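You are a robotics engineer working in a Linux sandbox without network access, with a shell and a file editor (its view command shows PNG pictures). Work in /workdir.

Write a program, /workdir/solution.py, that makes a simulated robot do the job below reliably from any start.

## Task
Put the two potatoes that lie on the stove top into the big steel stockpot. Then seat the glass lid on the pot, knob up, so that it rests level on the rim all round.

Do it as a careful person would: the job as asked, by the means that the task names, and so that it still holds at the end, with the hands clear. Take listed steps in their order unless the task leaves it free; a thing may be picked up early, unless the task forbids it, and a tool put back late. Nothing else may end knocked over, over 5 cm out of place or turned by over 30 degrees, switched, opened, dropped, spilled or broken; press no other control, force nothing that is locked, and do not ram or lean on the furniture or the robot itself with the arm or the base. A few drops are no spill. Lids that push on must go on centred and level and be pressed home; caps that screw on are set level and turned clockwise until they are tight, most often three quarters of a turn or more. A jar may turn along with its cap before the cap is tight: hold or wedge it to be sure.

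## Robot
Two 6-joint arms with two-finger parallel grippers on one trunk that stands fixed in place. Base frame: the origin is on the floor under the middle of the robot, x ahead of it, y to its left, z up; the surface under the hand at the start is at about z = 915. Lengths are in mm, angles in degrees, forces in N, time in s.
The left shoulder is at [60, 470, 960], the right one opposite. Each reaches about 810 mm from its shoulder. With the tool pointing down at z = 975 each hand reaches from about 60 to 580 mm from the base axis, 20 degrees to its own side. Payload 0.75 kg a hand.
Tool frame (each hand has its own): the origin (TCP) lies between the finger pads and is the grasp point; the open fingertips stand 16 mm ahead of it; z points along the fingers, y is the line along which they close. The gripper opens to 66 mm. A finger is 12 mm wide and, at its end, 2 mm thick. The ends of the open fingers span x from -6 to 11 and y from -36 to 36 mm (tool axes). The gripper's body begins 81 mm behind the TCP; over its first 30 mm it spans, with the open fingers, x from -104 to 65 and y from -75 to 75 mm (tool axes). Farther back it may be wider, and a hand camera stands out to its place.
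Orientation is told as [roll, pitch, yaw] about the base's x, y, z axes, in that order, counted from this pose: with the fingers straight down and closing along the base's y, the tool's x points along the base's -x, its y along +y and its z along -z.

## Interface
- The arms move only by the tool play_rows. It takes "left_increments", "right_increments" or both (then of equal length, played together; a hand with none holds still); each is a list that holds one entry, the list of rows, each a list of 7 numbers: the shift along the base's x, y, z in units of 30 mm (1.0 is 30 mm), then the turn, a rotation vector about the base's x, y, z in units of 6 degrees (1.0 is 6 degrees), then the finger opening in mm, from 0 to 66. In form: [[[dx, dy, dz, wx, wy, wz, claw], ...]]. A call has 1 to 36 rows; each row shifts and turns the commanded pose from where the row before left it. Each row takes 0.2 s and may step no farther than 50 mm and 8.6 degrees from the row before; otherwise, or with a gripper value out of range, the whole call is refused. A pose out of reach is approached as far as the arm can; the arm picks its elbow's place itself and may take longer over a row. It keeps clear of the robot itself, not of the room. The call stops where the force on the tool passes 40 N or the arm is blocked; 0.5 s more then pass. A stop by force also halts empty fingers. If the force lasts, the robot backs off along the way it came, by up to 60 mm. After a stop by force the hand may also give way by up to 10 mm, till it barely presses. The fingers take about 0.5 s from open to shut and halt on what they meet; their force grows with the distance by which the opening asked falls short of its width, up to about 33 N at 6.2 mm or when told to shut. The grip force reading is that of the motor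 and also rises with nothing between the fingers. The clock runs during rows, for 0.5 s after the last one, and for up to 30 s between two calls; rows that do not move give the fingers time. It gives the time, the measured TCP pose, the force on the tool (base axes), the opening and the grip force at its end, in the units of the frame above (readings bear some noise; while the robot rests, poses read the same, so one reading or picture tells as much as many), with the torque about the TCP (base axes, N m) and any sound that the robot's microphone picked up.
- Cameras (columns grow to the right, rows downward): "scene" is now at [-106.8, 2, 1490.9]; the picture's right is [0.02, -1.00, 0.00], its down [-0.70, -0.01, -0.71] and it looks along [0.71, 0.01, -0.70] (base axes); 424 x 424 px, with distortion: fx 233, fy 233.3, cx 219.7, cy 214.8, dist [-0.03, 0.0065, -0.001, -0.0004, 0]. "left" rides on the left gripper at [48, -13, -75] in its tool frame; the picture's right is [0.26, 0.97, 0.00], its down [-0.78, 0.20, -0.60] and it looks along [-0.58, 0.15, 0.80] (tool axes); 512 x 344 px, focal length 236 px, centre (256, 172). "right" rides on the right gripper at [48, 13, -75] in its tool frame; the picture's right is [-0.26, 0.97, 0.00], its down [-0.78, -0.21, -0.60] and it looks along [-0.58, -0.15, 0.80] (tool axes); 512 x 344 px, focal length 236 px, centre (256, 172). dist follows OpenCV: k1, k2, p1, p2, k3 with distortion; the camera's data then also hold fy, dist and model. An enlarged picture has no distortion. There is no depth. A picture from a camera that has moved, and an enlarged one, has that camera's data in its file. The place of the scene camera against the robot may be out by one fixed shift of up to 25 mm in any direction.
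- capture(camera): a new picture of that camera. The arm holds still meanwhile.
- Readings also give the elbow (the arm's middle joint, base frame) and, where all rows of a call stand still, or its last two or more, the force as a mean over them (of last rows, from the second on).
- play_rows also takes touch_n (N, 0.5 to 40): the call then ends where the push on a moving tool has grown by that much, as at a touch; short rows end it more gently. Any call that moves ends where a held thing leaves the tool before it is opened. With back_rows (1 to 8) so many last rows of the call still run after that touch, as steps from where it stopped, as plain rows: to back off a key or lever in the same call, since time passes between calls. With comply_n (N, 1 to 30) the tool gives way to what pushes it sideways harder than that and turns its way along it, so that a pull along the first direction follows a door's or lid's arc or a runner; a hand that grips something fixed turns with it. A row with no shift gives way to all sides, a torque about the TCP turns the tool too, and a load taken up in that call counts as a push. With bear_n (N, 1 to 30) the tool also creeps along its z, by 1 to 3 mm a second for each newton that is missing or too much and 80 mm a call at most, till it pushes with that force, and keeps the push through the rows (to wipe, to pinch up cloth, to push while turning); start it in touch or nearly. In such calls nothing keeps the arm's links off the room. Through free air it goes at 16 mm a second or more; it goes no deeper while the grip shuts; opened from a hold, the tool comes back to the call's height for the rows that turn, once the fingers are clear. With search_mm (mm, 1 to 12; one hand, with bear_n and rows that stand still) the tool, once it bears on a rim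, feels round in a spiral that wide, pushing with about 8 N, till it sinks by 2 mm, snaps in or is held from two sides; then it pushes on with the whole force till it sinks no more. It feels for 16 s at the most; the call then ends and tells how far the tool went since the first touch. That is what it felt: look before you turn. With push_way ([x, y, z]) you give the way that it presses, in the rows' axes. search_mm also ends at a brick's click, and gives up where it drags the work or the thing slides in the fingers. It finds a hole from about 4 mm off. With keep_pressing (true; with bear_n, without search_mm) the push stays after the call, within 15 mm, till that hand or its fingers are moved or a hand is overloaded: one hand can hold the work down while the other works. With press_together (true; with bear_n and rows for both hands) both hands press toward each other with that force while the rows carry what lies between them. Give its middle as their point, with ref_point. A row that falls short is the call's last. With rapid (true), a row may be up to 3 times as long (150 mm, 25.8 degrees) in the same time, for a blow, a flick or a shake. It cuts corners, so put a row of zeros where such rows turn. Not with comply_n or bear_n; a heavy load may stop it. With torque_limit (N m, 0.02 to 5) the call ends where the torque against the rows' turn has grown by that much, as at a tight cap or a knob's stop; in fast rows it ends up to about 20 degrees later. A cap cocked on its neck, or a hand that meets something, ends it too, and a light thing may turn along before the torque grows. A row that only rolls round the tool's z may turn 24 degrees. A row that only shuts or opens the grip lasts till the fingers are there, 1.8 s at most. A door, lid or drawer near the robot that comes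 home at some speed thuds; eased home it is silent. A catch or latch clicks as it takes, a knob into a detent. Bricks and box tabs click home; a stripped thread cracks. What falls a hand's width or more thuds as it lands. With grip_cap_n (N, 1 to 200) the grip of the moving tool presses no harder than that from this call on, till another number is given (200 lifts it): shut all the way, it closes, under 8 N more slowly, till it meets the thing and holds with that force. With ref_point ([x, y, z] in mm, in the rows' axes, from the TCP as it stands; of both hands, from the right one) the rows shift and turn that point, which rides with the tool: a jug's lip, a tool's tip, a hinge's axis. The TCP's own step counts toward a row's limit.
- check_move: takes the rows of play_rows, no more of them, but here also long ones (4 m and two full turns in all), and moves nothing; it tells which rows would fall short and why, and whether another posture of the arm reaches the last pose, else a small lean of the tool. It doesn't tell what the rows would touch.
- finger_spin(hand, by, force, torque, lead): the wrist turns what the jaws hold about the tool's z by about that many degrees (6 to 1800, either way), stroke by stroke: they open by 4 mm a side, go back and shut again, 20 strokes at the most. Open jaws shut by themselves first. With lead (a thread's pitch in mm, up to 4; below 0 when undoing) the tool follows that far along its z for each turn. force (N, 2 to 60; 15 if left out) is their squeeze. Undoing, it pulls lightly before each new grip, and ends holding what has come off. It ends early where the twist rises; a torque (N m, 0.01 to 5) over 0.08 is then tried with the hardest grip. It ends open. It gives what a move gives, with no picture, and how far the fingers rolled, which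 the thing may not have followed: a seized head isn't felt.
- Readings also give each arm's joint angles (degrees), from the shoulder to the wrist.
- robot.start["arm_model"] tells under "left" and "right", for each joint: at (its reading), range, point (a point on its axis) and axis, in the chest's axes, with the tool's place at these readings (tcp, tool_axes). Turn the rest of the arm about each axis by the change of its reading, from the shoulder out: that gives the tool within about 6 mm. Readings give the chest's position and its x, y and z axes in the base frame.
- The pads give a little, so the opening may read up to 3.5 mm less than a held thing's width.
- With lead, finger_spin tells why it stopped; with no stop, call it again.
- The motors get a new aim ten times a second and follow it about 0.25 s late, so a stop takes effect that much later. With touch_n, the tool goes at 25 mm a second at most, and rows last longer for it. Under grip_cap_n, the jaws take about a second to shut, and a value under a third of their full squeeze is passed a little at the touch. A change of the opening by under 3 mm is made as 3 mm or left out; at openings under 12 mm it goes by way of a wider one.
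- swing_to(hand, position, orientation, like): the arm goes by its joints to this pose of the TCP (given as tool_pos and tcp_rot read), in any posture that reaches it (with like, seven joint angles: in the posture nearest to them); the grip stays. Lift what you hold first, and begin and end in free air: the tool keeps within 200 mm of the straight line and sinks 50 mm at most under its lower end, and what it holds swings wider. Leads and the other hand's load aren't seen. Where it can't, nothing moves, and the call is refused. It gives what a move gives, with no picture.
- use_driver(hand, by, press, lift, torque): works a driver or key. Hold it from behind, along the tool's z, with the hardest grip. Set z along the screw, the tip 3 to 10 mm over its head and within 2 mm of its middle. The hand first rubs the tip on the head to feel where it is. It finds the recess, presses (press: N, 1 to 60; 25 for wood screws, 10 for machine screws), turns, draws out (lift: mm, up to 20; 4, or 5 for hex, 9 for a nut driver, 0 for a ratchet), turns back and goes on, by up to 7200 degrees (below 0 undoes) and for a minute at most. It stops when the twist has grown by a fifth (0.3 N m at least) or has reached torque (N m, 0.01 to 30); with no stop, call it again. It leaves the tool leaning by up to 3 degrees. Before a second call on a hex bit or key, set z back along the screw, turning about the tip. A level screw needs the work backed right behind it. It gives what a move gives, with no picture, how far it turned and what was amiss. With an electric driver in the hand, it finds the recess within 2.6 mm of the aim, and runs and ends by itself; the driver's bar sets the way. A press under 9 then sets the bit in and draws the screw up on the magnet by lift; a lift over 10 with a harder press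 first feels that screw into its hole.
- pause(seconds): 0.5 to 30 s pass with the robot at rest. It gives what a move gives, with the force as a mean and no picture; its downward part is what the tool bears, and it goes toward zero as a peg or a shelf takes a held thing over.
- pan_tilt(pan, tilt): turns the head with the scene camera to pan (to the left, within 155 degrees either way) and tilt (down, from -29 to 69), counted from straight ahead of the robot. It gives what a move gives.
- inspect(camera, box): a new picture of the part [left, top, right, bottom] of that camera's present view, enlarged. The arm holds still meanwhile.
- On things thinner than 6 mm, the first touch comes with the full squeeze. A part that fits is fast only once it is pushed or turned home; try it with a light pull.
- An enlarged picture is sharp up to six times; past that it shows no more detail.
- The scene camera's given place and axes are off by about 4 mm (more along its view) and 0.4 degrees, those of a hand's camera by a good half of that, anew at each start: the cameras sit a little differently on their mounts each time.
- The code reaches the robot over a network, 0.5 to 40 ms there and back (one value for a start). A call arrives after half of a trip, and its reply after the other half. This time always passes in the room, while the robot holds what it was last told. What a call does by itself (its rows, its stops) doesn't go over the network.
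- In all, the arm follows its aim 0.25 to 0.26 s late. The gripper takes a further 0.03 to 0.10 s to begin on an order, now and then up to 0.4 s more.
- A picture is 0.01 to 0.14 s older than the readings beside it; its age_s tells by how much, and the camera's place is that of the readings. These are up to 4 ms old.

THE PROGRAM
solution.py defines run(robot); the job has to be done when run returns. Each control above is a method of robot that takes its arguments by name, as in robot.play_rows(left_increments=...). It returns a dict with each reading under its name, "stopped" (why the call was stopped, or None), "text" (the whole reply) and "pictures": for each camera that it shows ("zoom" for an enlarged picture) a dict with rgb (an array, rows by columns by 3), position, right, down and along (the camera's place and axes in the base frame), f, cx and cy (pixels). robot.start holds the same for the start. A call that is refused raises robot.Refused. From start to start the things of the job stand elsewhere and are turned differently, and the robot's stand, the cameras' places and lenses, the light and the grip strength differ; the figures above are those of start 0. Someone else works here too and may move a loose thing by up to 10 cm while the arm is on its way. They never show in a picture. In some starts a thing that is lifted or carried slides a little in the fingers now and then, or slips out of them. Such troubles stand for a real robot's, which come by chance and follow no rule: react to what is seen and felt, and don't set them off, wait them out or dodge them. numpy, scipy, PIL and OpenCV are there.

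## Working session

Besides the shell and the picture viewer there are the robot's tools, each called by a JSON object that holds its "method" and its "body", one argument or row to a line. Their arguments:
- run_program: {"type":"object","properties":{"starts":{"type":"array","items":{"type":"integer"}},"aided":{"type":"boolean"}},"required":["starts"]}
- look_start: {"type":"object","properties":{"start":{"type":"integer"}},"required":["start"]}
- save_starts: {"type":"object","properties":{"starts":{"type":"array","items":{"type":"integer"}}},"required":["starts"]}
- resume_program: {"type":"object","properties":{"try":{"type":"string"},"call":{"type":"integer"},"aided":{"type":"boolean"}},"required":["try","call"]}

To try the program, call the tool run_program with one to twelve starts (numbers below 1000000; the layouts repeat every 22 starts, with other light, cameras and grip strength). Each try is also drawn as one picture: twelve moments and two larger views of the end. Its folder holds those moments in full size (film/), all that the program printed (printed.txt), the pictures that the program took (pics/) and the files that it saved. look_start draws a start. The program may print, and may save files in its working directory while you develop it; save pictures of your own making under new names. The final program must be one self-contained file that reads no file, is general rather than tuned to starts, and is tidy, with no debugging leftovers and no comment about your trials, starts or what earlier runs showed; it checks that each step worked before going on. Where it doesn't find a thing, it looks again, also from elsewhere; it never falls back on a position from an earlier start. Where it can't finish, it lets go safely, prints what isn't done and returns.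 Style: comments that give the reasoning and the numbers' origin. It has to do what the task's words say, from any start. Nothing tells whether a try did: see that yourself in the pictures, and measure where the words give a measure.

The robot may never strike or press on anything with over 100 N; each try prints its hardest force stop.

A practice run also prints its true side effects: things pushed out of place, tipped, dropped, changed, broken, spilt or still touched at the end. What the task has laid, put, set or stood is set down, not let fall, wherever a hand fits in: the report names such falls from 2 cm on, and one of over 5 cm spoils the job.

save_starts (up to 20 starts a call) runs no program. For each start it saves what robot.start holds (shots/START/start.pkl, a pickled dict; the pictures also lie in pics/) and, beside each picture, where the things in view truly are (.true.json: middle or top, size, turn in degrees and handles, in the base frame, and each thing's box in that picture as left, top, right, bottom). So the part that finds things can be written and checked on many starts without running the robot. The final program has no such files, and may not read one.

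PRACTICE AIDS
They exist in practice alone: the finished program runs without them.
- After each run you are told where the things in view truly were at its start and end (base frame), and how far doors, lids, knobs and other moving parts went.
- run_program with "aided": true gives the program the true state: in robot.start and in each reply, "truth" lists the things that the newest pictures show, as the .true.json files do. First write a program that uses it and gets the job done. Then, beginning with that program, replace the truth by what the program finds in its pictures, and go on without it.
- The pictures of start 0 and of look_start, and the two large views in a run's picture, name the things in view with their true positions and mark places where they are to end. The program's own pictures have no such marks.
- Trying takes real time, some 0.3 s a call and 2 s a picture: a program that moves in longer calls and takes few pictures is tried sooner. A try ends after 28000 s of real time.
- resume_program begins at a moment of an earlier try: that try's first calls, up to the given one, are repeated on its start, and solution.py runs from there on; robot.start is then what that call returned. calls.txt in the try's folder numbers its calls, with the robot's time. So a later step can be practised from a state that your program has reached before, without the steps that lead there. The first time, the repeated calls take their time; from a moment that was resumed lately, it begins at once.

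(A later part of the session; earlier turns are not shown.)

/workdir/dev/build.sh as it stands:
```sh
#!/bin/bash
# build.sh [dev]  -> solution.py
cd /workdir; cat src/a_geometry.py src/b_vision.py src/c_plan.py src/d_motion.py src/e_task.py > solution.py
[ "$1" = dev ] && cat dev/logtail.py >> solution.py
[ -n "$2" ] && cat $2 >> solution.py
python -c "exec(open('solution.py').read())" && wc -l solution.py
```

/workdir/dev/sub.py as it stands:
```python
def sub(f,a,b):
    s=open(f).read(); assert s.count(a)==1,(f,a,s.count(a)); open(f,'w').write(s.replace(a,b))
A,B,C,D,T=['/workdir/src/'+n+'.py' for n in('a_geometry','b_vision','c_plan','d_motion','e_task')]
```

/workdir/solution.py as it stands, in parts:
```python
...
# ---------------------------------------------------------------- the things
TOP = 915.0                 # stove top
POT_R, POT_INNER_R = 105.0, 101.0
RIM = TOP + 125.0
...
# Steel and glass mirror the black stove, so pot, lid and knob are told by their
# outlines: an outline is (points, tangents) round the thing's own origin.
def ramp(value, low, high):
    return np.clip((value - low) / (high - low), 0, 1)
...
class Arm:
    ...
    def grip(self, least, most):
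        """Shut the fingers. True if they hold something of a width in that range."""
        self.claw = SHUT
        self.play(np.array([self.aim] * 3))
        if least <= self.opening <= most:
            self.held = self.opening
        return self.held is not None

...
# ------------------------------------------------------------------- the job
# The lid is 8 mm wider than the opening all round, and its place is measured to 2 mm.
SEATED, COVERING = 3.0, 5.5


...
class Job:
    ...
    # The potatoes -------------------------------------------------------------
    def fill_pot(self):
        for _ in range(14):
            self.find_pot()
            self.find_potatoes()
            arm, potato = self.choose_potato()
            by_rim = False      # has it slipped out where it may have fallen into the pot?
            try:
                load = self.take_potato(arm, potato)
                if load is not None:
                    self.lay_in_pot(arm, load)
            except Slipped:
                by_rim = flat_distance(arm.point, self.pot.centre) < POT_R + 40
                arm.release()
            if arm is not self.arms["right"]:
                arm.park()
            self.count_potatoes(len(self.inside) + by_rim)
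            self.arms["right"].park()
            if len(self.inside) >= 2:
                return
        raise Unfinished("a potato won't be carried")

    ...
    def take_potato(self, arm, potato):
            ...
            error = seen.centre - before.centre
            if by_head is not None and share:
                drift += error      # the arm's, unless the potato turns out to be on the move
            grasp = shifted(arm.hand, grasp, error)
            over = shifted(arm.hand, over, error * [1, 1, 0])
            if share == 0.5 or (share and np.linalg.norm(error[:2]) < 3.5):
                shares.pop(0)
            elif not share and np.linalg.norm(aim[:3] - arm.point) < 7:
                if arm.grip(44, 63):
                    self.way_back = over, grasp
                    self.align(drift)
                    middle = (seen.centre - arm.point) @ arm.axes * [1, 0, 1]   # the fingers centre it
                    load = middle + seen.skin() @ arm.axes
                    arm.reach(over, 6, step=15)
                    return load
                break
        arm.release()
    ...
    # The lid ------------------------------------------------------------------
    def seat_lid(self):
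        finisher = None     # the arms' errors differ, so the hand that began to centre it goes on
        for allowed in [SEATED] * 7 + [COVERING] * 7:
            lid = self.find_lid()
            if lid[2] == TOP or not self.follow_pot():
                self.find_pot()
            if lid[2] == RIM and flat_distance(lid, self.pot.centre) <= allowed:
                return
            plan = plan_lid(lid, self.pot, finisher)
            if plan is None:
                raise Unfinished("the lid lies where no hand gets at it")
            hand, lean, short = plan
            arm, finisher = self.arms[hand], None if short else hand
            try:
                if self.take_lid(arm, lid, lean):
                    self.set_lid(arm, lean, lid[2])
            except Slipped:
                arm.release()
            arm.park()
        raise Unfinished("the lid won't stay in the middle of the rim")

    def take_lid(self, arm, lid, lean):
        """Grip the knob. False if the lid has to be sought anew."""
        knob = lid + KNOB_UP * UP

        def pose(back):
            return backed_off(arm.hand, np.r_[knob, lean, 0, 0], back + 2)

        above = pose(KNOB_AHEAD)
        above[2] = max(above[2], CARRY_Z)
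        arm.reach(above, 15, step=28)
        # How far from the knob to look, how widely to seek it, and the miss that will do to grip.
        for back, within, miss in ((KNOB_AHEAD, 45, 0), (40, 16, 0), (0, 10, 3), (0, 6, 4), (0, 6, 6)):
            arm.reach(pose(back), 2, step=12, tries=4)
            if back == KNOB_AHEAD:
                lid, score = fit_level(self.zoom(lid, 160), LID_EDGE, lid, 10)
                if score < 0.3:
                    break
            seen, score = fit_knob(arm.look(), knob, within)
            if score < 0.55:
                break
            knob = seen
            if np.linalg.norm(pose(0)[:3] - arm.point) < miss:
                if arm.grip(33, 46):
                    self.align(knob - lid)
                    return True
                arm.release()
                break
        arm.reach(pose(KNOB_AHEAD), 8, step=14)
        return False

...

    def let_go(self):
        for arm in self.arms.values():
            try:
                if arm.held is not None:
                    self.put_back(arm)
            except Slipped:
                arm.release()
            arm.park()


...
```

```bash
cd /workdir && python - <<'E'
exec(open('dev/sub.py').read())
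sub(A,"""TOP = 915.0                 # stove top
""","""# Their measured sizes. Where they stand and how they are turned is always looked up.
TOP = 915.0                 # stove top
""")
sub(A,"Where they stand and how they are turned is always looked up.","Where they stand and how they are turned comes from the pictures.")
sub(T,"""# The lid is 8 mm wider than the opening all round, and its place is measured to 2 mm.
SEATED, COVERING = 3.0, 5.5
""","""# How far off-centre the lid may lie: as aimed for, and at the most. It is 8 mm wider
# than the opening all round, and its place is measured to 2 mm.
SEATED, COVERING = 3.0, 5.5
# Openings that tell a good grip: a potato is 53 to 58 mm wide, the knob's disc 41, and
# the pads give by up to 3.5 mm.
POTATO_GRIP, KNOB_GRIP = (44, 63), (33, 46)
ATTEMPTS = 14               # grasps for each step: things may slip or be moved several times
""")
sub(T,"arm.grip(44, 63)","arm.grip(*POTATO_GRIP)")
sub(T,"arm.grip(33, 46)","arm.grip(*KNOB_GRIP)")
sub(T,"        for _ in range(14):\n","        for _ in range(ATTEMPTS):\n")
sub(T,"        for allowed in [SEATED] * 7 + [COVERING] * 7:\n","        for attempt in range(ATTEMPTS):\n            allowed = SEATED if attempt < ATTEMPTS / 2 else COVERING\n")
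sub(T,"""    def fill_pot(self):
""","""    def fill_pot(self):
        \"\"\"Carry one potato after the other until two lie in the pot, finding all anew each time.\"\"\"
""")
sub(T,"""    def seat_lid(self):
""","""    def seat_lid(self):
        \"\"\"Set the lid on until, with the hands away, it shows level and centred on the rim.
        The pot is often beyond the hand that reaches the lid; the other then finishes.\"\"\"
""")
sub(T,"""    def let_go(self):
""","""    def let_go(self):
        \"\"\"Set down whatever is held and take the hands away.\"\"\"
""")
sub(B,"""# outlines: an outline is (points, tangents) round the thing's own origin.
""","""# outlines: an outline is (points, tangents) round the thing's own origin. A fit's score
# is the mean edge support along it: 0.5 to 0.9 on the thing, under 0.3 on clutter.
""")
E
dev/build.sh && cp solution.py dev/solution_clean_025.py && sed -n 1,32p solution.py && md5sum solution.py
```

```text
1362 solution.py
"""Put two potatoes into the stockpot and seat the glass lid on it.

The head camera finds the things and later judges the lid against the pot, since
both then lie in one picture and the camera's own error cancels. The hand cameras
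guide each grasp, since they see the thing against the fingers and the arm's
error cancels. Lengths are in mm, angles in degrees, places in the base frame.
"""
from dataclasses import dataclass
from itertools import product

import cv2
import numpy as np
from scipy import ndimage
from scipy.spatial.transform import Rotation

# ---------------------------------------------------------------- the things
# Their measured sizes. Where they stand and how they are turned comes from the pictures.
TOP = 915.0                 # stove top
POT_R, POT_INNER_R = 105.0, 101.0
RIM = TOP + 125.0
POT_FLOOR = TOP + 4.0
HANDLE_R, HANDLE_Z, HANDLE_HALF = 145.0, TOP + 113.5, 42.0
LID_R = 109.0               # flat underneath: nothing centres it but the hand
KNOB_UP = 43.0              # middle of the knob's disc over the lid's underside
KNOB_R = 20.0
POTATO = np.array([42.0, 28.3, 25.5])       # half length, width and height
POTATO_Z = TOP + 24.0

# ----------------------------------------------------------------- the robot
UP = np.array([0.0, 0.0, 1.0])
SHOULDER = {"left": np.array([60.0, 470.0, 960.0]), "right": np.array([60.0, -470.0, 960.0])}
UPPER_ARM, FOREARM, HAND = np.array([60.0, 0.0, 300.0]), 300.0, 200.0   # from the arm model
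bb716886956075052d3fed41f8985896  solution.py
```

{"method": "run_program", "body": {
  "starts": [5016,5017,5018,5019,5020,5021,5022,5023,5024,5025,5026]
}}

```text
start 5016: the program ran to its end; ended at 120 s after 107 calls; force stops 0; side effects: none; picture: runs/025_start5016/film.png
truly, at the start (base frame, mm): potato middle [519.0, -300.0, 936.0], turned 57.0 degrees; stockpot middle [441.0, -47.0, 978.0], turned 4.0 degrees; potato middle [379.0, -229.0, 939.0], turned -151.0 degrees; stockpot lid middle [482.0, 217.0, 940.0], turned 108.0 degrees; oven mitt middle [480.0, -515.0, 943.0]; vent fan button middle [537.0, -365.0, 1432.0], slid to -0.0 (shut 0.0, open 3.0); cooktop light button middle [537.0, -303.0, 1432.0], slid to -0.0 (shut 0.0, open 3.0); utensil unit top drawer middle [500.0, 529.0, 805.0], slid to 0.0 (shut 0.0, open 400.0); microwave stop button middle [537.0, -365.0, 1497.0], slid to -0.0 (shut 0.0, open 3.0); microwave start button middle [537.0, -303.0, 1497.0], slid to -0.0 (shut 0.0, open 3.0)
truly, at the end (base frame, mm): stockpot middle [441.0, -47.0, 978.0], turned 4.0 degrees; stockpot lid middle [442.0, -47.0, 1065.0], turned 85.0 degrees; oven mitt middle [480.0, -515.0, 943.0]; vent fan button middle [537.0, -365.0, 1432.0], slid to -0.0 (shut 0.0, open 3.0); cooktop light button middle [537.0, -303.0, 1432.0], slid to -0.0 (shut 0.0, open 3.0); microwave stop button middle [537.0, -365.0, 1497.0], slid to -0.0 (shut 0.0, open 3.0); microwave start button middle [537.0, -303.0, 1497.0], slid to -0.0 (shut 0.0, open 3.0); utensil unit top drawer middle [500.0, 529.0, 805.0], slid to 0.0 (shut 0.0, open 400.0)
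truly, parts that move: vent fan button slides from 0 (shut) to 3 (open) mm: -0 at the start, -0 to -0 on the way, -0 at the end; cooktop light button slides from 0 (shut) to 3 (open) mm: -0 at the start, -0 to -0 on the way, -0 at the end; utensil unit top drawer slides from 0 (shut) to 400 (open) mm: 0 at the start, 0 to 0 on the way, 0 at the end; microwave stop button slides from 0 (shut) to 3 (open) mm: -0 at the start, -0 to -0 on the way, -0 at the end; microwave start button slides from 0 (shut) to 3 (open) mm: -0 at the start, -0 to -0 on the way, -0 at the end; oven door turns from 0 (shut) to 88 (open) degrees: -0 at the start, -0 to -0 on the way, -0 at the end; oven knob turns from 0 (shut) to 300 (open) degrees: 0 at the start, 0 to 0 on the way, 0 at the end; back right burner knob turns from 0 (shut) to 270 (open) degrees: 0 at the start, 0 to 0 on the way, 0 at the end

start 5017: the program ran to its end; ended at 119 s after 116 calls; force stops 0; side effects: none; picture: runs/025_start5017/film.png
truly, at the start (base frame, mm): potato middle [590.0, -261.0, 936.0], turned -98.0 degrees; stockpot middle [593.0, -43.0, 978.0], turned -1.0 degrees; potato middle [377.0, -157.0, 939.0], turned -151.0 degrees; stockpot lid middle [458.0, 262.0, 940.0], turned 153.0 degrees; oven mitt middle [530.0, -465.0, 943.0]; vent fan button middle [587.0, -315.0, 1432.0], slid to -0.0 (shut 0.0, open 3.0); utensil unit top drawer middle [550.0, 579.0, 805.0], slid to 0.0 (shut 0.0, open 400.0)
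truly, at the end (base frame, mm): potato middle [590.0, -261.0, 936.0], turned -98.0 degrees; stockpot middle [593.0, -43.0, 978.0], turned -1.0 degrees; potato middle [377.0, -157.0, 939.0], turned -151.0 degrees; stockpot lid middle [458.0, 262.0, 940.0], turned 153.0 degrees; oven mitt middle [530.0, -465.0, 943.0]; vent fan button middle [587.0, -315.0, 1432.0], slid to -0.0 (shut 0.0, open 3.0)
truly, parts that move: vent fan button slides from 0 (shut) to 3 (open) mm: -0 at the start, -0 to -0 on the way, -0 at the end; utensil unit top drawer slides from 0 (shut) to 400 (open) mm: 0 at the start, 0 to 0 on the way, 0 at the end; cooktop light button slides from 0 (shut) to 3 (open) mm: -0 at the start, -0 to -0 on the way, -0 at the end
Not done: put the potatoes into the pot and seat the lid (a potato won't be carried).

start 5018: the program ran to its end; ended at 154 s after 148 calls; force stops 0; side effects: none; picture: runs/025_start5018/film.png
truly, at the start (base frame, mm): potato middle [542.0, -282.0, 936.0], turned 178.0 degrees; stockpot middle [461.0, -81.0, 978.0], turned 173.0 degrees; potato middle [337.0, -306.0, 939.0], turned 9.0 degrees; stockpot lid middle [518.0, 221.0, 940.0], turned -66.0 degrees; oven mitt middle [480.0, -515.0, 943.0]; vent fan button middle [537.0, -365.0, 1432.0], slid to -0.0 (shut 0.0, open 3.0); cooktop light button middle [537.0, -303.0, 1432.0], slid to -0.0 (shut 0.0, open 3.0); utensil unit top drawer middle [500.0, 529.0, 805.0], slid to 0.0 (shut 0.0, open 400.0); microwave stop button middle [537.0, -365.0, 1497.0], slid to -0.0 (shut 0.0, open 3.0); microwave start button middle [537.0, -303.0, 1497.0], slid to -0.0 (shut 0.0, open 3.0)
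truly, at the end (base frame, mm): stockpot middle [461.0, -81.0, 978.0], turned 173.0 degrees; stockpot lid middle [461.0, -80.0, 1065.0], turned -95.0 degrees; oven mitt middle [480.0, -515.0, 943.0]; vent fan button middle [537.0, -365.0, 1432.0], slid to -0.0 (shut 0.0, open 3.0); cooktop light button middle [537.0, -303.0, 1432.0], slid to -0.0 (shut 0.0, open 3.0); microwave stop button middle [537.0, -365.0, 1497.0], slid to -0.0 (shut 0.0, open 3.0); microwave start button middle [537.0, -303.0, 1497.0], slid to -0.0 (shut 0.0, open 3.0)
truly, parts that move: vent fan button slides from 0 (shut) to 3 (open) mm: -0 at the start, -0 to -0 on the way, -0 at the end; cooktop light button slides from 0 (shut) to 3 (open) mm: -0 at the start, -0 to -0 on the way, -0 at the end; utensil unit top drawer slides from 0 (shut) to 400 (open) mm: 0 at the start, 0 to 0 on the way, 0 at the end; microwave stop button slides from 0 (shut) to 3 (open) mm: -0 at the start, -0 to -0 on the way, -0 at the end; microwave start button slides from 0 (shut) to 3 (open) mm: -0 at the start, -0 to -0 on the way, -0 at the end; oven door turns from 0 (shut) to 88 (open) degrees: -0 at the start, -0 to -0 on the way, -0 at the end; oven knob turns from 0 (shut) to 300 (open) degrees: 0 at the start, 0 to 0 on the way, 0 at the end; back right burner knob turns from 0 (shut) to 270 (open) degrees: 0 at the start, 0 to 0 on the way, 0 at the end

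start 5019: the program ran to its end; ended at 179 s after 176 calls; force stops 5, the hardest at 40 N; side effects: none; picture: runs/025_start5019/film.png
truly, at the start (base frame, mm): potato middle [412.0, -304.0, 936.0], turned -103.0 degrees; stockpot middle [594.0, -50.0, 978.0], turned 176.0 degrees; potato middle [305.0, -229.0, 939.0], turned -120.0 degrees; stockpot lid middle [524.0, 208.0, 940.0], turned -172.0 degrees; oven mitt middle [480.0, -515.0, 943.0]; vent fan button middle [537.0, -365.0, 1432.0], slid to -0.0 (shut 0.0, open 3.0); cooktop light button middle [537.0, -303.0, 1432.0], slid to -0.0 (shut 0.0, open 3.0); utensil unit top drawer middle [500.0, 529.0, 805.0], slid to 0.0 (shut 0.0, open 400.0); microwave stop button middle [537.0, -365.0, 1497.0], slid to -0.0 (shut 0.0, open 3.0); microwave start button middle [537.0, -303.0, 1497.0], slid to -0.0 (shut 0.0, open 3.0)
truly, at the end (base frame, mm): stockpot middle [595.0, -45.0, 978.0], turned 176.0 degrees; stockpot lid middle [595.0, -46.0, 1065.0], turned 173.0 degrees; oven mitt middle [480.0, -515.0, 943.0]; vent fan button middle [537.0, -365.0, 1432.0], slid to -0.0 (shut 0.0, open 3.0); cooktop light button middle [537.0, -303.0, 1432.0], slid to -0.0 (shut 0.0, open 3.0); microwave stop button middle [537.0, -365.0, 1497.0], slid to -0.0 (shut 0.0, open 3.0); microwave start button middle [537.0, -303.0, 1497.0], slid to -0.0 (shut 0.0, open 3.0); utensil unit top drawer middle [500.0, 529.0, 805.0], slid to 0.0 (shut 0.0, open 400.0)
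truly, parts that move: vent fan button slides from 0 (shut) to 3 (open) mm: -0 at the start, -0 to -0 on the way, -0 at the end; cooktop light button slides from 0 (shut) to 3 (open) mm: -0 at the start, -0 to -0 on the way, -0 at the end; utensil unit top drawer slides from 0 (shut) to 400 (open) mm: 0 at the start, 0 to 0 on the way, 0 at the end; microwave stop button slides from 0 (shut) to 3 (open) mm: -0 at the start, -0 to -0 on the way, -0 at the end; microwave start button slides from 0 (shut) to 3 (open) mm: -0 at the start, -0 to -0 on the way, -0 at the end; oven door turns from 0 (shut) to 88 (open) degrees: -0 at the start, -0 to -0 on the way, -0 at the end; oven knob turns from 0 (shut) to 300 (open) degrees: 0 at the start, 0 to 0 on the way, 0 at the end; back left burner knob turns from 0 (shut) to 270 (open) degrees: 0 at the start, 0 to 0 on the way, 0 at the end

start 5020: the program ran to its end; ended at 160 s after 148 calls; force stops 0; side effects: none; picture: runs/025_start5020/film.png
truly, at the start (base frame, mm): potato middle [538.0, -393.0, 936.0], turned -122.0 degrees; stockpot middle [371.0, -130.0, 978.0], turned 90.0 degrees; potato middle [336.0, -381.0, 939.0], turned 81.0 degrees; stockpot lid middle [422.0, 167.0, 940.0], turned -166.0 degrees; cooktop light button middle [537.0, -353.0, 1432.0], slid to -0.0 (shut 0.0, open 3.0); vent fan button middle [537.0, -415.0, 1432.0], slid to -0.0 (shut 0.0, open 3.0); microwave start button middle [537.0, -353.0, 1497.0], slid to -0.0 (shut 0.0, open 3.0); utensil unit top drawer middle [500.0, 479.0, 805.0], slid to 0.0 (shut 0.0, open 400.0); microwave stop button middle [537.0, -415.0, 1497.0], slid to -0.0 (shut 0.0, open 3.0)
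truly, at the end (base frame, mm): stockpot middle [371.0, -130.0, 978.0], turned 90.0 degrees; stockpot lid middle [370.0, -130.0, 1065.0], turned 167.0 degrees; oven mitt middle [480.0, -565.0, 943.0]; vent fan button middle [537.0, -415.0, 1432.0], slid to -0.0 (shut 0.0, open 3.0); cooktop light button middle [537.0, -353.0, 1432.0], slid to -0.0 (shut 0.0, open 3.0); microwave stop button middle [537.0, -415.0, 1497.0], slid to -0.0 (shut 0.0, open 3.0); microwave start button middle [537.0, -353.0, 1497.0], slid to -0.0 (shut 0.0, open 3.0); utensil unit top drawer middle [500.0, 479.0, 805.0], slid to 0.0 (shut 0.0, open 400.0)
truly, parts that move: cooktop light button slides from 0 (shut) to 3 (open) mm: -0 at the start, -0 to -0 on the way, -0 at the end; vent fan button slides from 0 (shut) to 3 (open) mm: -0 at the start, -0 to -0 on the way, -0 at the end; microwave start button slides from 0 (shut) to 3 (open) mm: -0 at the start, -0 to -0 on the way, -0 at the end; utensil unit top drawer slides from 0 (shut) to 400 (open) mm: 0 at the start, 0 to 0 on the way, 0 at the end; microwave stop button slides from 0 (shut) to 3 (open) mm: -0 at the start, -0 to -0 on the way, -0 at the end; oven door turns from 0 (shut) to 88 (open) degrees: -0 at the start, -0 to -0 on the way, -0 at the end; front right burner knob turns from 0 (shut) to 270 (open) degrees: 0 at the start, 0 to 0 on the way, 0 at the end; back right burner knob turns from 0 (shut) to 270 (open) degrees: 0 at the start, 0 to 0 on the way, 0 at the end

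start 5021: the program ran to its end; ended at 171 s after 147 calls; force stops 6, the hardest at 40 N; side effects: none; picture: runs/025_start5021/film.png
truly, at the start (base frame, mm): potato middle [485.0, -324.0, 936.0], turned -88.0 degrees; stockpot middle [491.0, -122.0, 978.0], turned 1.0 degrees; potato middle [331.0, -353.0, 939.0], turned 116.0 degrees; stockpot lid middle [400.0, 210.0, 940.0], turned 76.0 degrees; oven mitt middle [480.0, -515.0, 943.0]; vent fan button middle [537.0, -365.0, 1432.0], slid to -0.0 (shut 0.0, open 3.0); cooktop light button middle [537.0, -303.0, 1432.0], slid to -0.0 (shut 0.0, open 3.0); utensil unit top drawer middle [500.0, 529.0, 805.0], slid to 0.0 (shut 0.0, open 400.0)
truly, at the end (base frame, mm): stockpot middle [491.0, -122.0, 978.0], turned 1.0 degrees; stockpot lid middle [491.0, -121.0, 1065.0], turned 56.0 degrees; oven mitt middle [480.0, -515.0, 943.0]; vent fan button middle [537.0, -365.0, 1432.0], slid to -0.0 (shut 0.0, open 3.0); cooktop light button middle [537.0, -303.0, 1432.0], slid to -0.0 (shut 0.0, open 3.0); utensil unit top drawer middle [500.0, 529.0, 805.0], slid to 0.0 (shut 0.0, open 400.0)
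truly, parts that move: vent fan button slides from 0 (shut) to 3 (open) mm: -0 at the start, -0 to -0 on the way, -0 at the end; cooktop light button slides from 0 (shut) to 3 (open) mm: -0 at the start, -0 to -0 on the way, -0 at the end; utensil unit top drawer slides from 0 (shut) to 400 (open) mm: 0 at the start, 0 to 0 on the way, 0 at the end; oven knob turns from 0 (shut) to 300 (open) degrees: 0 at the start, 0 to 0 on the way, 0 at the end; back right burner knob turns from 0 (shut) to 270 (open) degrees: 0 at the start, 0 to 0 on the way, 0 at the end; front right burner knob turns from 0 (shut) to 270 (open) degrees: 0 at the start, 0 to 0 on the way, 0 at the end; back left burner knob turns from 0 (shut) to 270 (open) degrees: 0 at the start, 0 to 0 on the way, 0 at the end; microwave turntable turns from 0 (shut) to 360 (open) degrees: 0 at the start, 0 to 0 on the way, 0 at the end

start 5022: the program ran to its end; ended at 299 s after 294 calls; force stops 34, the hardest at 40 N; side effects: stockpot lid on the floor; potato on the floor; potato on the floor; stockpot was pushed out of place; stockpot lid was dropped, not set down; picture: runs/025_start5022/film.png
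truly, at the start (base frame, mm): potato middle [660.0, -302.0, 936.0], turned 47.0 degrees; stockpot middle [569.0, -30.0, 978.0], turned 90.0 degrees; potato middle [485.0, -268.0, 939.0], turned 150.0 degrees; stockpot lid middle [570.0, 266.0, 940.0], turned 104.0 degrees; oven mitt middle [630.0, -465.0, 943.0]
truly, at the end (base frame, mm): stockpot middle [164.0, -237.0, 93.0], turned -115.0 degrees; stockpot lid middle [268.0, 111.0, 56.0], turned 106.0 degrees
truly, parts that move: cooktop light button slides from 0 (shut) to 3 (open) mm: -0 at the start, -0 to -0 on the way, -0 at the end; vent fan button slides from 0 (shut) to 3 (open) mm: -0 at the start, -0 to -0 on the way, -0 at the end; oven knob turns from 0 (shut) to 300 (open) degrees: 0 at the start, 0 to 0 on the way, 0 at the end; back left burner knob turns from 0 (shut) to 270 (open) degrees: 0 at the start, 0 to 0 on the way, 0 at the end; back right burner knob turns from 0 (shut) to 270 (open) degrees: 0 at the start, 0 to 0 on the way, 0 at the end; oven door turns from 0 (shut) to 88 (open) degrees: -0 at the start, -0 to -0 on the way, -0 at the end; front right burner knob turns from 0 (shut) to 270 (open) degrees: 0 at the start, 0 to 0 on the way, 0 at the end; microwave turntable turns from 0 (shut) to 360 (open) degrees: 0 at the start, 0 to 0 on the way, 0 at the end
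Not done: seat the lid (the lid isn't to be seen).

start 5023: the program ran to its end; ended at 157 s after 152 calls; force stops 0; side effects: none; picture: runs/025_start5023/film.png
truly, at the start (base frame, mm): potato middle [534.0, -281.0, 936.0], turned 48.0 degrees; stockpot middle [501.0, -54.0, 978.0], turned 171.0 degrees; potato middle [413.0, -285.0, 939.0], turned 164.0 degrees; stockpot lid middle [517.0, 267.0, 940.0], turned 52.0 degrees; oven mitt middle [530.0, -465.0, 943.0]; vent fan button middle [587.0, -315.0, 1432.0], slid to -0.0 (shut 0.0, open 3.0); utensil unit top drawer middle [550.0, 579.0, 805.0], slid to 0.0 (shut 0.0, open 400.0)
truly, at the end (base frame, mm): stockpot middle [501.0, -54.0, 978.0], turned 171.0 degrees; stockpot lid middle [499.0, -54.0, 1065.0], turned 22.0 degrees; oven mitt middle [530.0, -465.0, 943.0]; vent fan button middle [587.0, -315.0, 1432.0], slid to -0.0 (shut 0.0, open 3.0)
truly, parts that move: vent fan button slides from 0 (shut) to 3 (open) mm: -0 at the start, -0 to -0 on the way, -0 at the end; utensil unit top drawer slides from 0 (shut) to 400 (open) mm: 0 at the start, 0 to 0 on the way, 0 at the end; cooktop light button slides from 0 (shut) to 3 (open) mm: -0 at the start, -0 to -0 on the way, -0 at the end; microwave stop button slides from 0 (shut) to 3 (open) mm: -0 at the start, -0 to -0 on the way, -0 at the end; microwave start button slides from 0 (shut) to 3 (open) mm: -0 at the start, -0 to -0 on the way, -0 at the end; front right burner knob turns from 0 (shut) to 270 (open) degrees: 0 at the start, 0 to 0 on the way, 0 at the end; oven knob turns from 0 (shut) to 300 (open) degrees: 0 at the start, 0 to 0 on the way, 0 at the end; back right burner knob turns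 from 0 (shut) to 270 (open) degrees: 0 at the start, 0 to 0 on the way, 0 at the end

start 5024: the program ran to its end; ended at 158 s after 153 calls; force stops 0; side effects: none; picture: runs/025_start5024/film.png
truly, at the start (base frame, mm): potato middle [568.0, -278.0, 936.0], turned -2.0 degrees; stockpot middle [539.0, -76.0, 978.0], turned -8.0 degrees; potato middle [393.0, -347.0, 939.0], turned -11.0 degrees; stockpot lid middle [509.0, 197.0, 940.0], turned -177.0 degrees; oven mitt middle [480.0, -515.0, 943.0]; vent fan button middle [537.0, -365.0, 1432.0], slid to -0.0 (shut 0.0, open 3.0); cooktop light button middle [537.0, -303.0, 1432.0], slid to -0.0 (shut 0.0, open 3.0); utensil unit top drawer middle [500.0, 529.0, 805.0], slid to 0.0 (shut 0.0, open 400.0); microwave stop button middle [537.0, -365.0, 1497.0], slid to -0.0 (shut 0.0, open 3.0); microwave start button middle [537.0, -303.0, 1497.0], slid to -0.0 (shut 0.0, open 3.0)
truly, at the end (base frame, mm): stockpot middle [540.0, -76.0, 978.0], turned -8.0 degrees; stockpot lid middle [540.0, -77.0, 1065.0], turned 159.0 degrees; oven mitt middle [480.0, -515.0, 943.0]; vent fan button middle [537.0, -365.0, 1432.0], slid to -0.0 (shut 0.0, open 3.0); cooktop light button middle [537.0, -303.0, 1432.0], slid to -0.0 (shut 0.0, open 3.0); microwave stop button middle [537.0, -365.0, 1497.0], slid to -0.0 (shut 0.0, open 3.0); microwave start button middle [537.0, -303.0, 1497.0], slid to -0.0 (shut 0.0, open 3.0)
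truly, parts that move: vent fan button slides from 0 (shut) to 3 (open) mm: -0 at the start, -0 to -0 on the way, -0 at the end; cooktop light button slides from 0 (shut) to 3 (open) mm: -0 at the start, -0 to -0 on the way, -0 at the end; utensil unit top drawer slides from 0 (shut) to 400 (open) mm: 0 at the start, 0 to 0 on the way, 0 at the end; microwave stop button slides from 0 (shut) to 3 (open) mm: -0 at the start, -0 to -0 on the way, -0 at the end; microwave start button slides from 0 (shut) to 3 (open) mm: -0 at the start, -0 to -0 on the way, -0 at the end; front right burner knob turns from 0 (shut) to 270 (open) degrees: 0 at the start, 0 to 0 on the way, 0 at the end; back right burner knob turns from 0 (shut) to 270 (open) degrees: 0 at the start, 0 to 0 on the way, 0 at the end; oven knob turns from 0 (shut) to 300 (open) degrees: 0 at the start, 0 to 0 on the way, 0 at the end

start 5025: the program ran to its end; ended at 179 s after 158 calls; force stops 0; side effects: none; picture: runs/025_start5025/film.png
truly, at the start (base frame, mm): potato middle [477.0, -351.0, 936.0], turned 114.0 degrees; stockpot middle [465.0, -73.0, 978.0], turned -179.0 degrees; potato middle [328.0, -283.0, 939.0], turned -166.0 degrees; stockpot lid middle [412.0, 224.0, 940.0], turned 171.0 degrees; oven mitt middle [480.0, -515.0, 943.0]; vent fan button middle [537.0, -365.0, 1432.0], slid to -0.0 (shut 0.0, open 3.0); cooktop light button middle [537.0, -303.0, 1432.0], slid to -0.0 (shut 0.0, open 3.0); utensil unit top drawer middle [500.0, 529.0, 805.0], slid to 0.0 (shut 0.0, open 400.0); microwave stop button middle [537.0, -365.0, 1497.0], slid to -0.0 (shut 0.0, open 3.0); microwave start button middle [537.0, -303.0, 1497.0], slid to -0.0 (shut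 0.0, open 3.0)
truly, at the end (base frame, mm): stockpot middle [465.0, -73.0, 978.0], turned -179.0 degrees; stockpot lid middle [465.0, -73.0, 1065.0], turned 151.0 degrees; oven mitt middle [480.0, -515.0, 943.0]; vent fan button middle [537.0, -365.0, 1432.0], slid to -0.0 (shut 0.0, open 3.0); cooktop light button middle [537.0, -303.0, 1432.0], slid to -0.0 (shut 0.0, open 3.0); microwave stop button middle [537.0, -365.0, 1497.0], slid to -0.0 (shut 0.0, open 3.0); microwave start button middle [537.0, -303.0, 1497.0], slid to -0.0 (shut 0.0, open 3.0); utensil unit top drawer middle [500.0, 529.0, 805.0], slid to 0.0 (shut 0.0, open 400.0)
truly, parts that move: vent fan button slides from 0 (shut) to 3 (open) mm: -0 at the start, -0 to -0 on the way, -0 at the end; cooktop light button slides from 0 (shut) to 3 (open) mm: -0 at the start, -0 to -0 on the way, -0 at the end; utensil unit top drawer slides from 0 (shut) to 400 (open) mm: 0 at the start, 0 to 0 on the way, 0 at the end; microwave stop button slides from 0 (shut) to 3 (open) mm: -0 at the start, -0 to -0 on the way, -0 at the end; microwave start button slides from 0 (shut) to 3 (open) mm: -0 at the start, -0 to -0 on the way, -0 at the end; oven door turns from 0 (shut) to 88 (open) degrees: -0 at the start, -0 to -0 on the way, -0 at the end; oven knob turns from 0 (shut) to 300 (open) degrees: 0 at the start, 0 to 0 on the way, 0 at the end; back right burner knob turns from 0 (shut) to 270 (open) degrees: 0 at the start, 0 to 0 on the way, 0 at the end

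start 5026: the program ran to its end; ended at 184 s after 170 calls; force stops 0; side effects: none; picture: runs/025_start5026/film.png
truly, at the start (base frame, mm): potato middle [617.0, -269.0, 936.0], turned 39.0 degrees; stockpot middle [536.0, -45.0, 978.0], turned -173.0 degrees; potato middle [501.0, -295.0, 939.0], turned 83.0 degrees; stockpot lid middle [627.0, 261.0, 940.0], turned 89.0 degrees; oven mitt middle [630.0, -465.0, 943.0]
truly, at the end (base frame, mm): stockpot middle [536.0, -44.0, 978.0], turned -173.0 degrees; stockpot lid middle [537.0, -44.0, 1065.0], turned 58.0 degrees; oven mitt middle [630.0, -465.0, 943.0]
truly, parts that move: vent fan button slides from 0 (shut) to 3 (open) mm: -0 at the start, -0 to -0 on the way, -0 at the end; cooktop light button slides from 0 (shut) to 3 (open) mm: -0 at the start, -0 to -0 on the way, -0 at the end; microwave stop button slides from 0 (shut) to 3 (open) mm: -0 at the start, -0 to -0 on the way, -0 at the end; microwave start button slides from 0 (shut) to 3 (open) mm: -0 at the start, -0 to -0 on the way, -0 at the end; oven knob turns from 0 (shut) to 300 (open) degrees: 0 at the start, 0 to 0 on the way, 0 at the end; oven door turns from 0 (shut) to 88 (open) degrees: -0 at the start, -0 to -0 on the way, -0 at the end; front right burner knob turns from 0 (shut) to 270 (open) degrees: 0 at the start, 0 to 0 on the way, 0 at the end; back right burner knob turns from 0 (shut) to 270 (open) degrees: 0 at the start, 0 to 0 on the way, 0 at the end
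```

```bash
cd /workdir && ls && ls runs | tail -15 && ls runs/025_start5022 runs/025_start5017 && cat runs/025_start5022/printed.txt && wc -l src/*.py
```

```text
dev
pics
runs
shots
solution.py
src
start0
023_start3
023_start6
024_start28
024_start6
025_start5016
025_start5017
025_start5018
025_start5019
025_start5020
025_start5021
025_start5022
025_start5023
025_start5024
025_start5025
025_start5026
runs/025_start5017:
calls.txt
film
film.png
pics
printed.txt
solution.py

runs/025_start5022:
calls.txt
film
film.png
pics
printed.txt
solution.py
Not done: seat the lid (the lid isn't to be seen).
  169 src/a_geometry.py
  349 src/b_vision.py
  219 src/c_plan.py
  167 src/d_motion.py
  458 src/e_task.py
 1362 total
```

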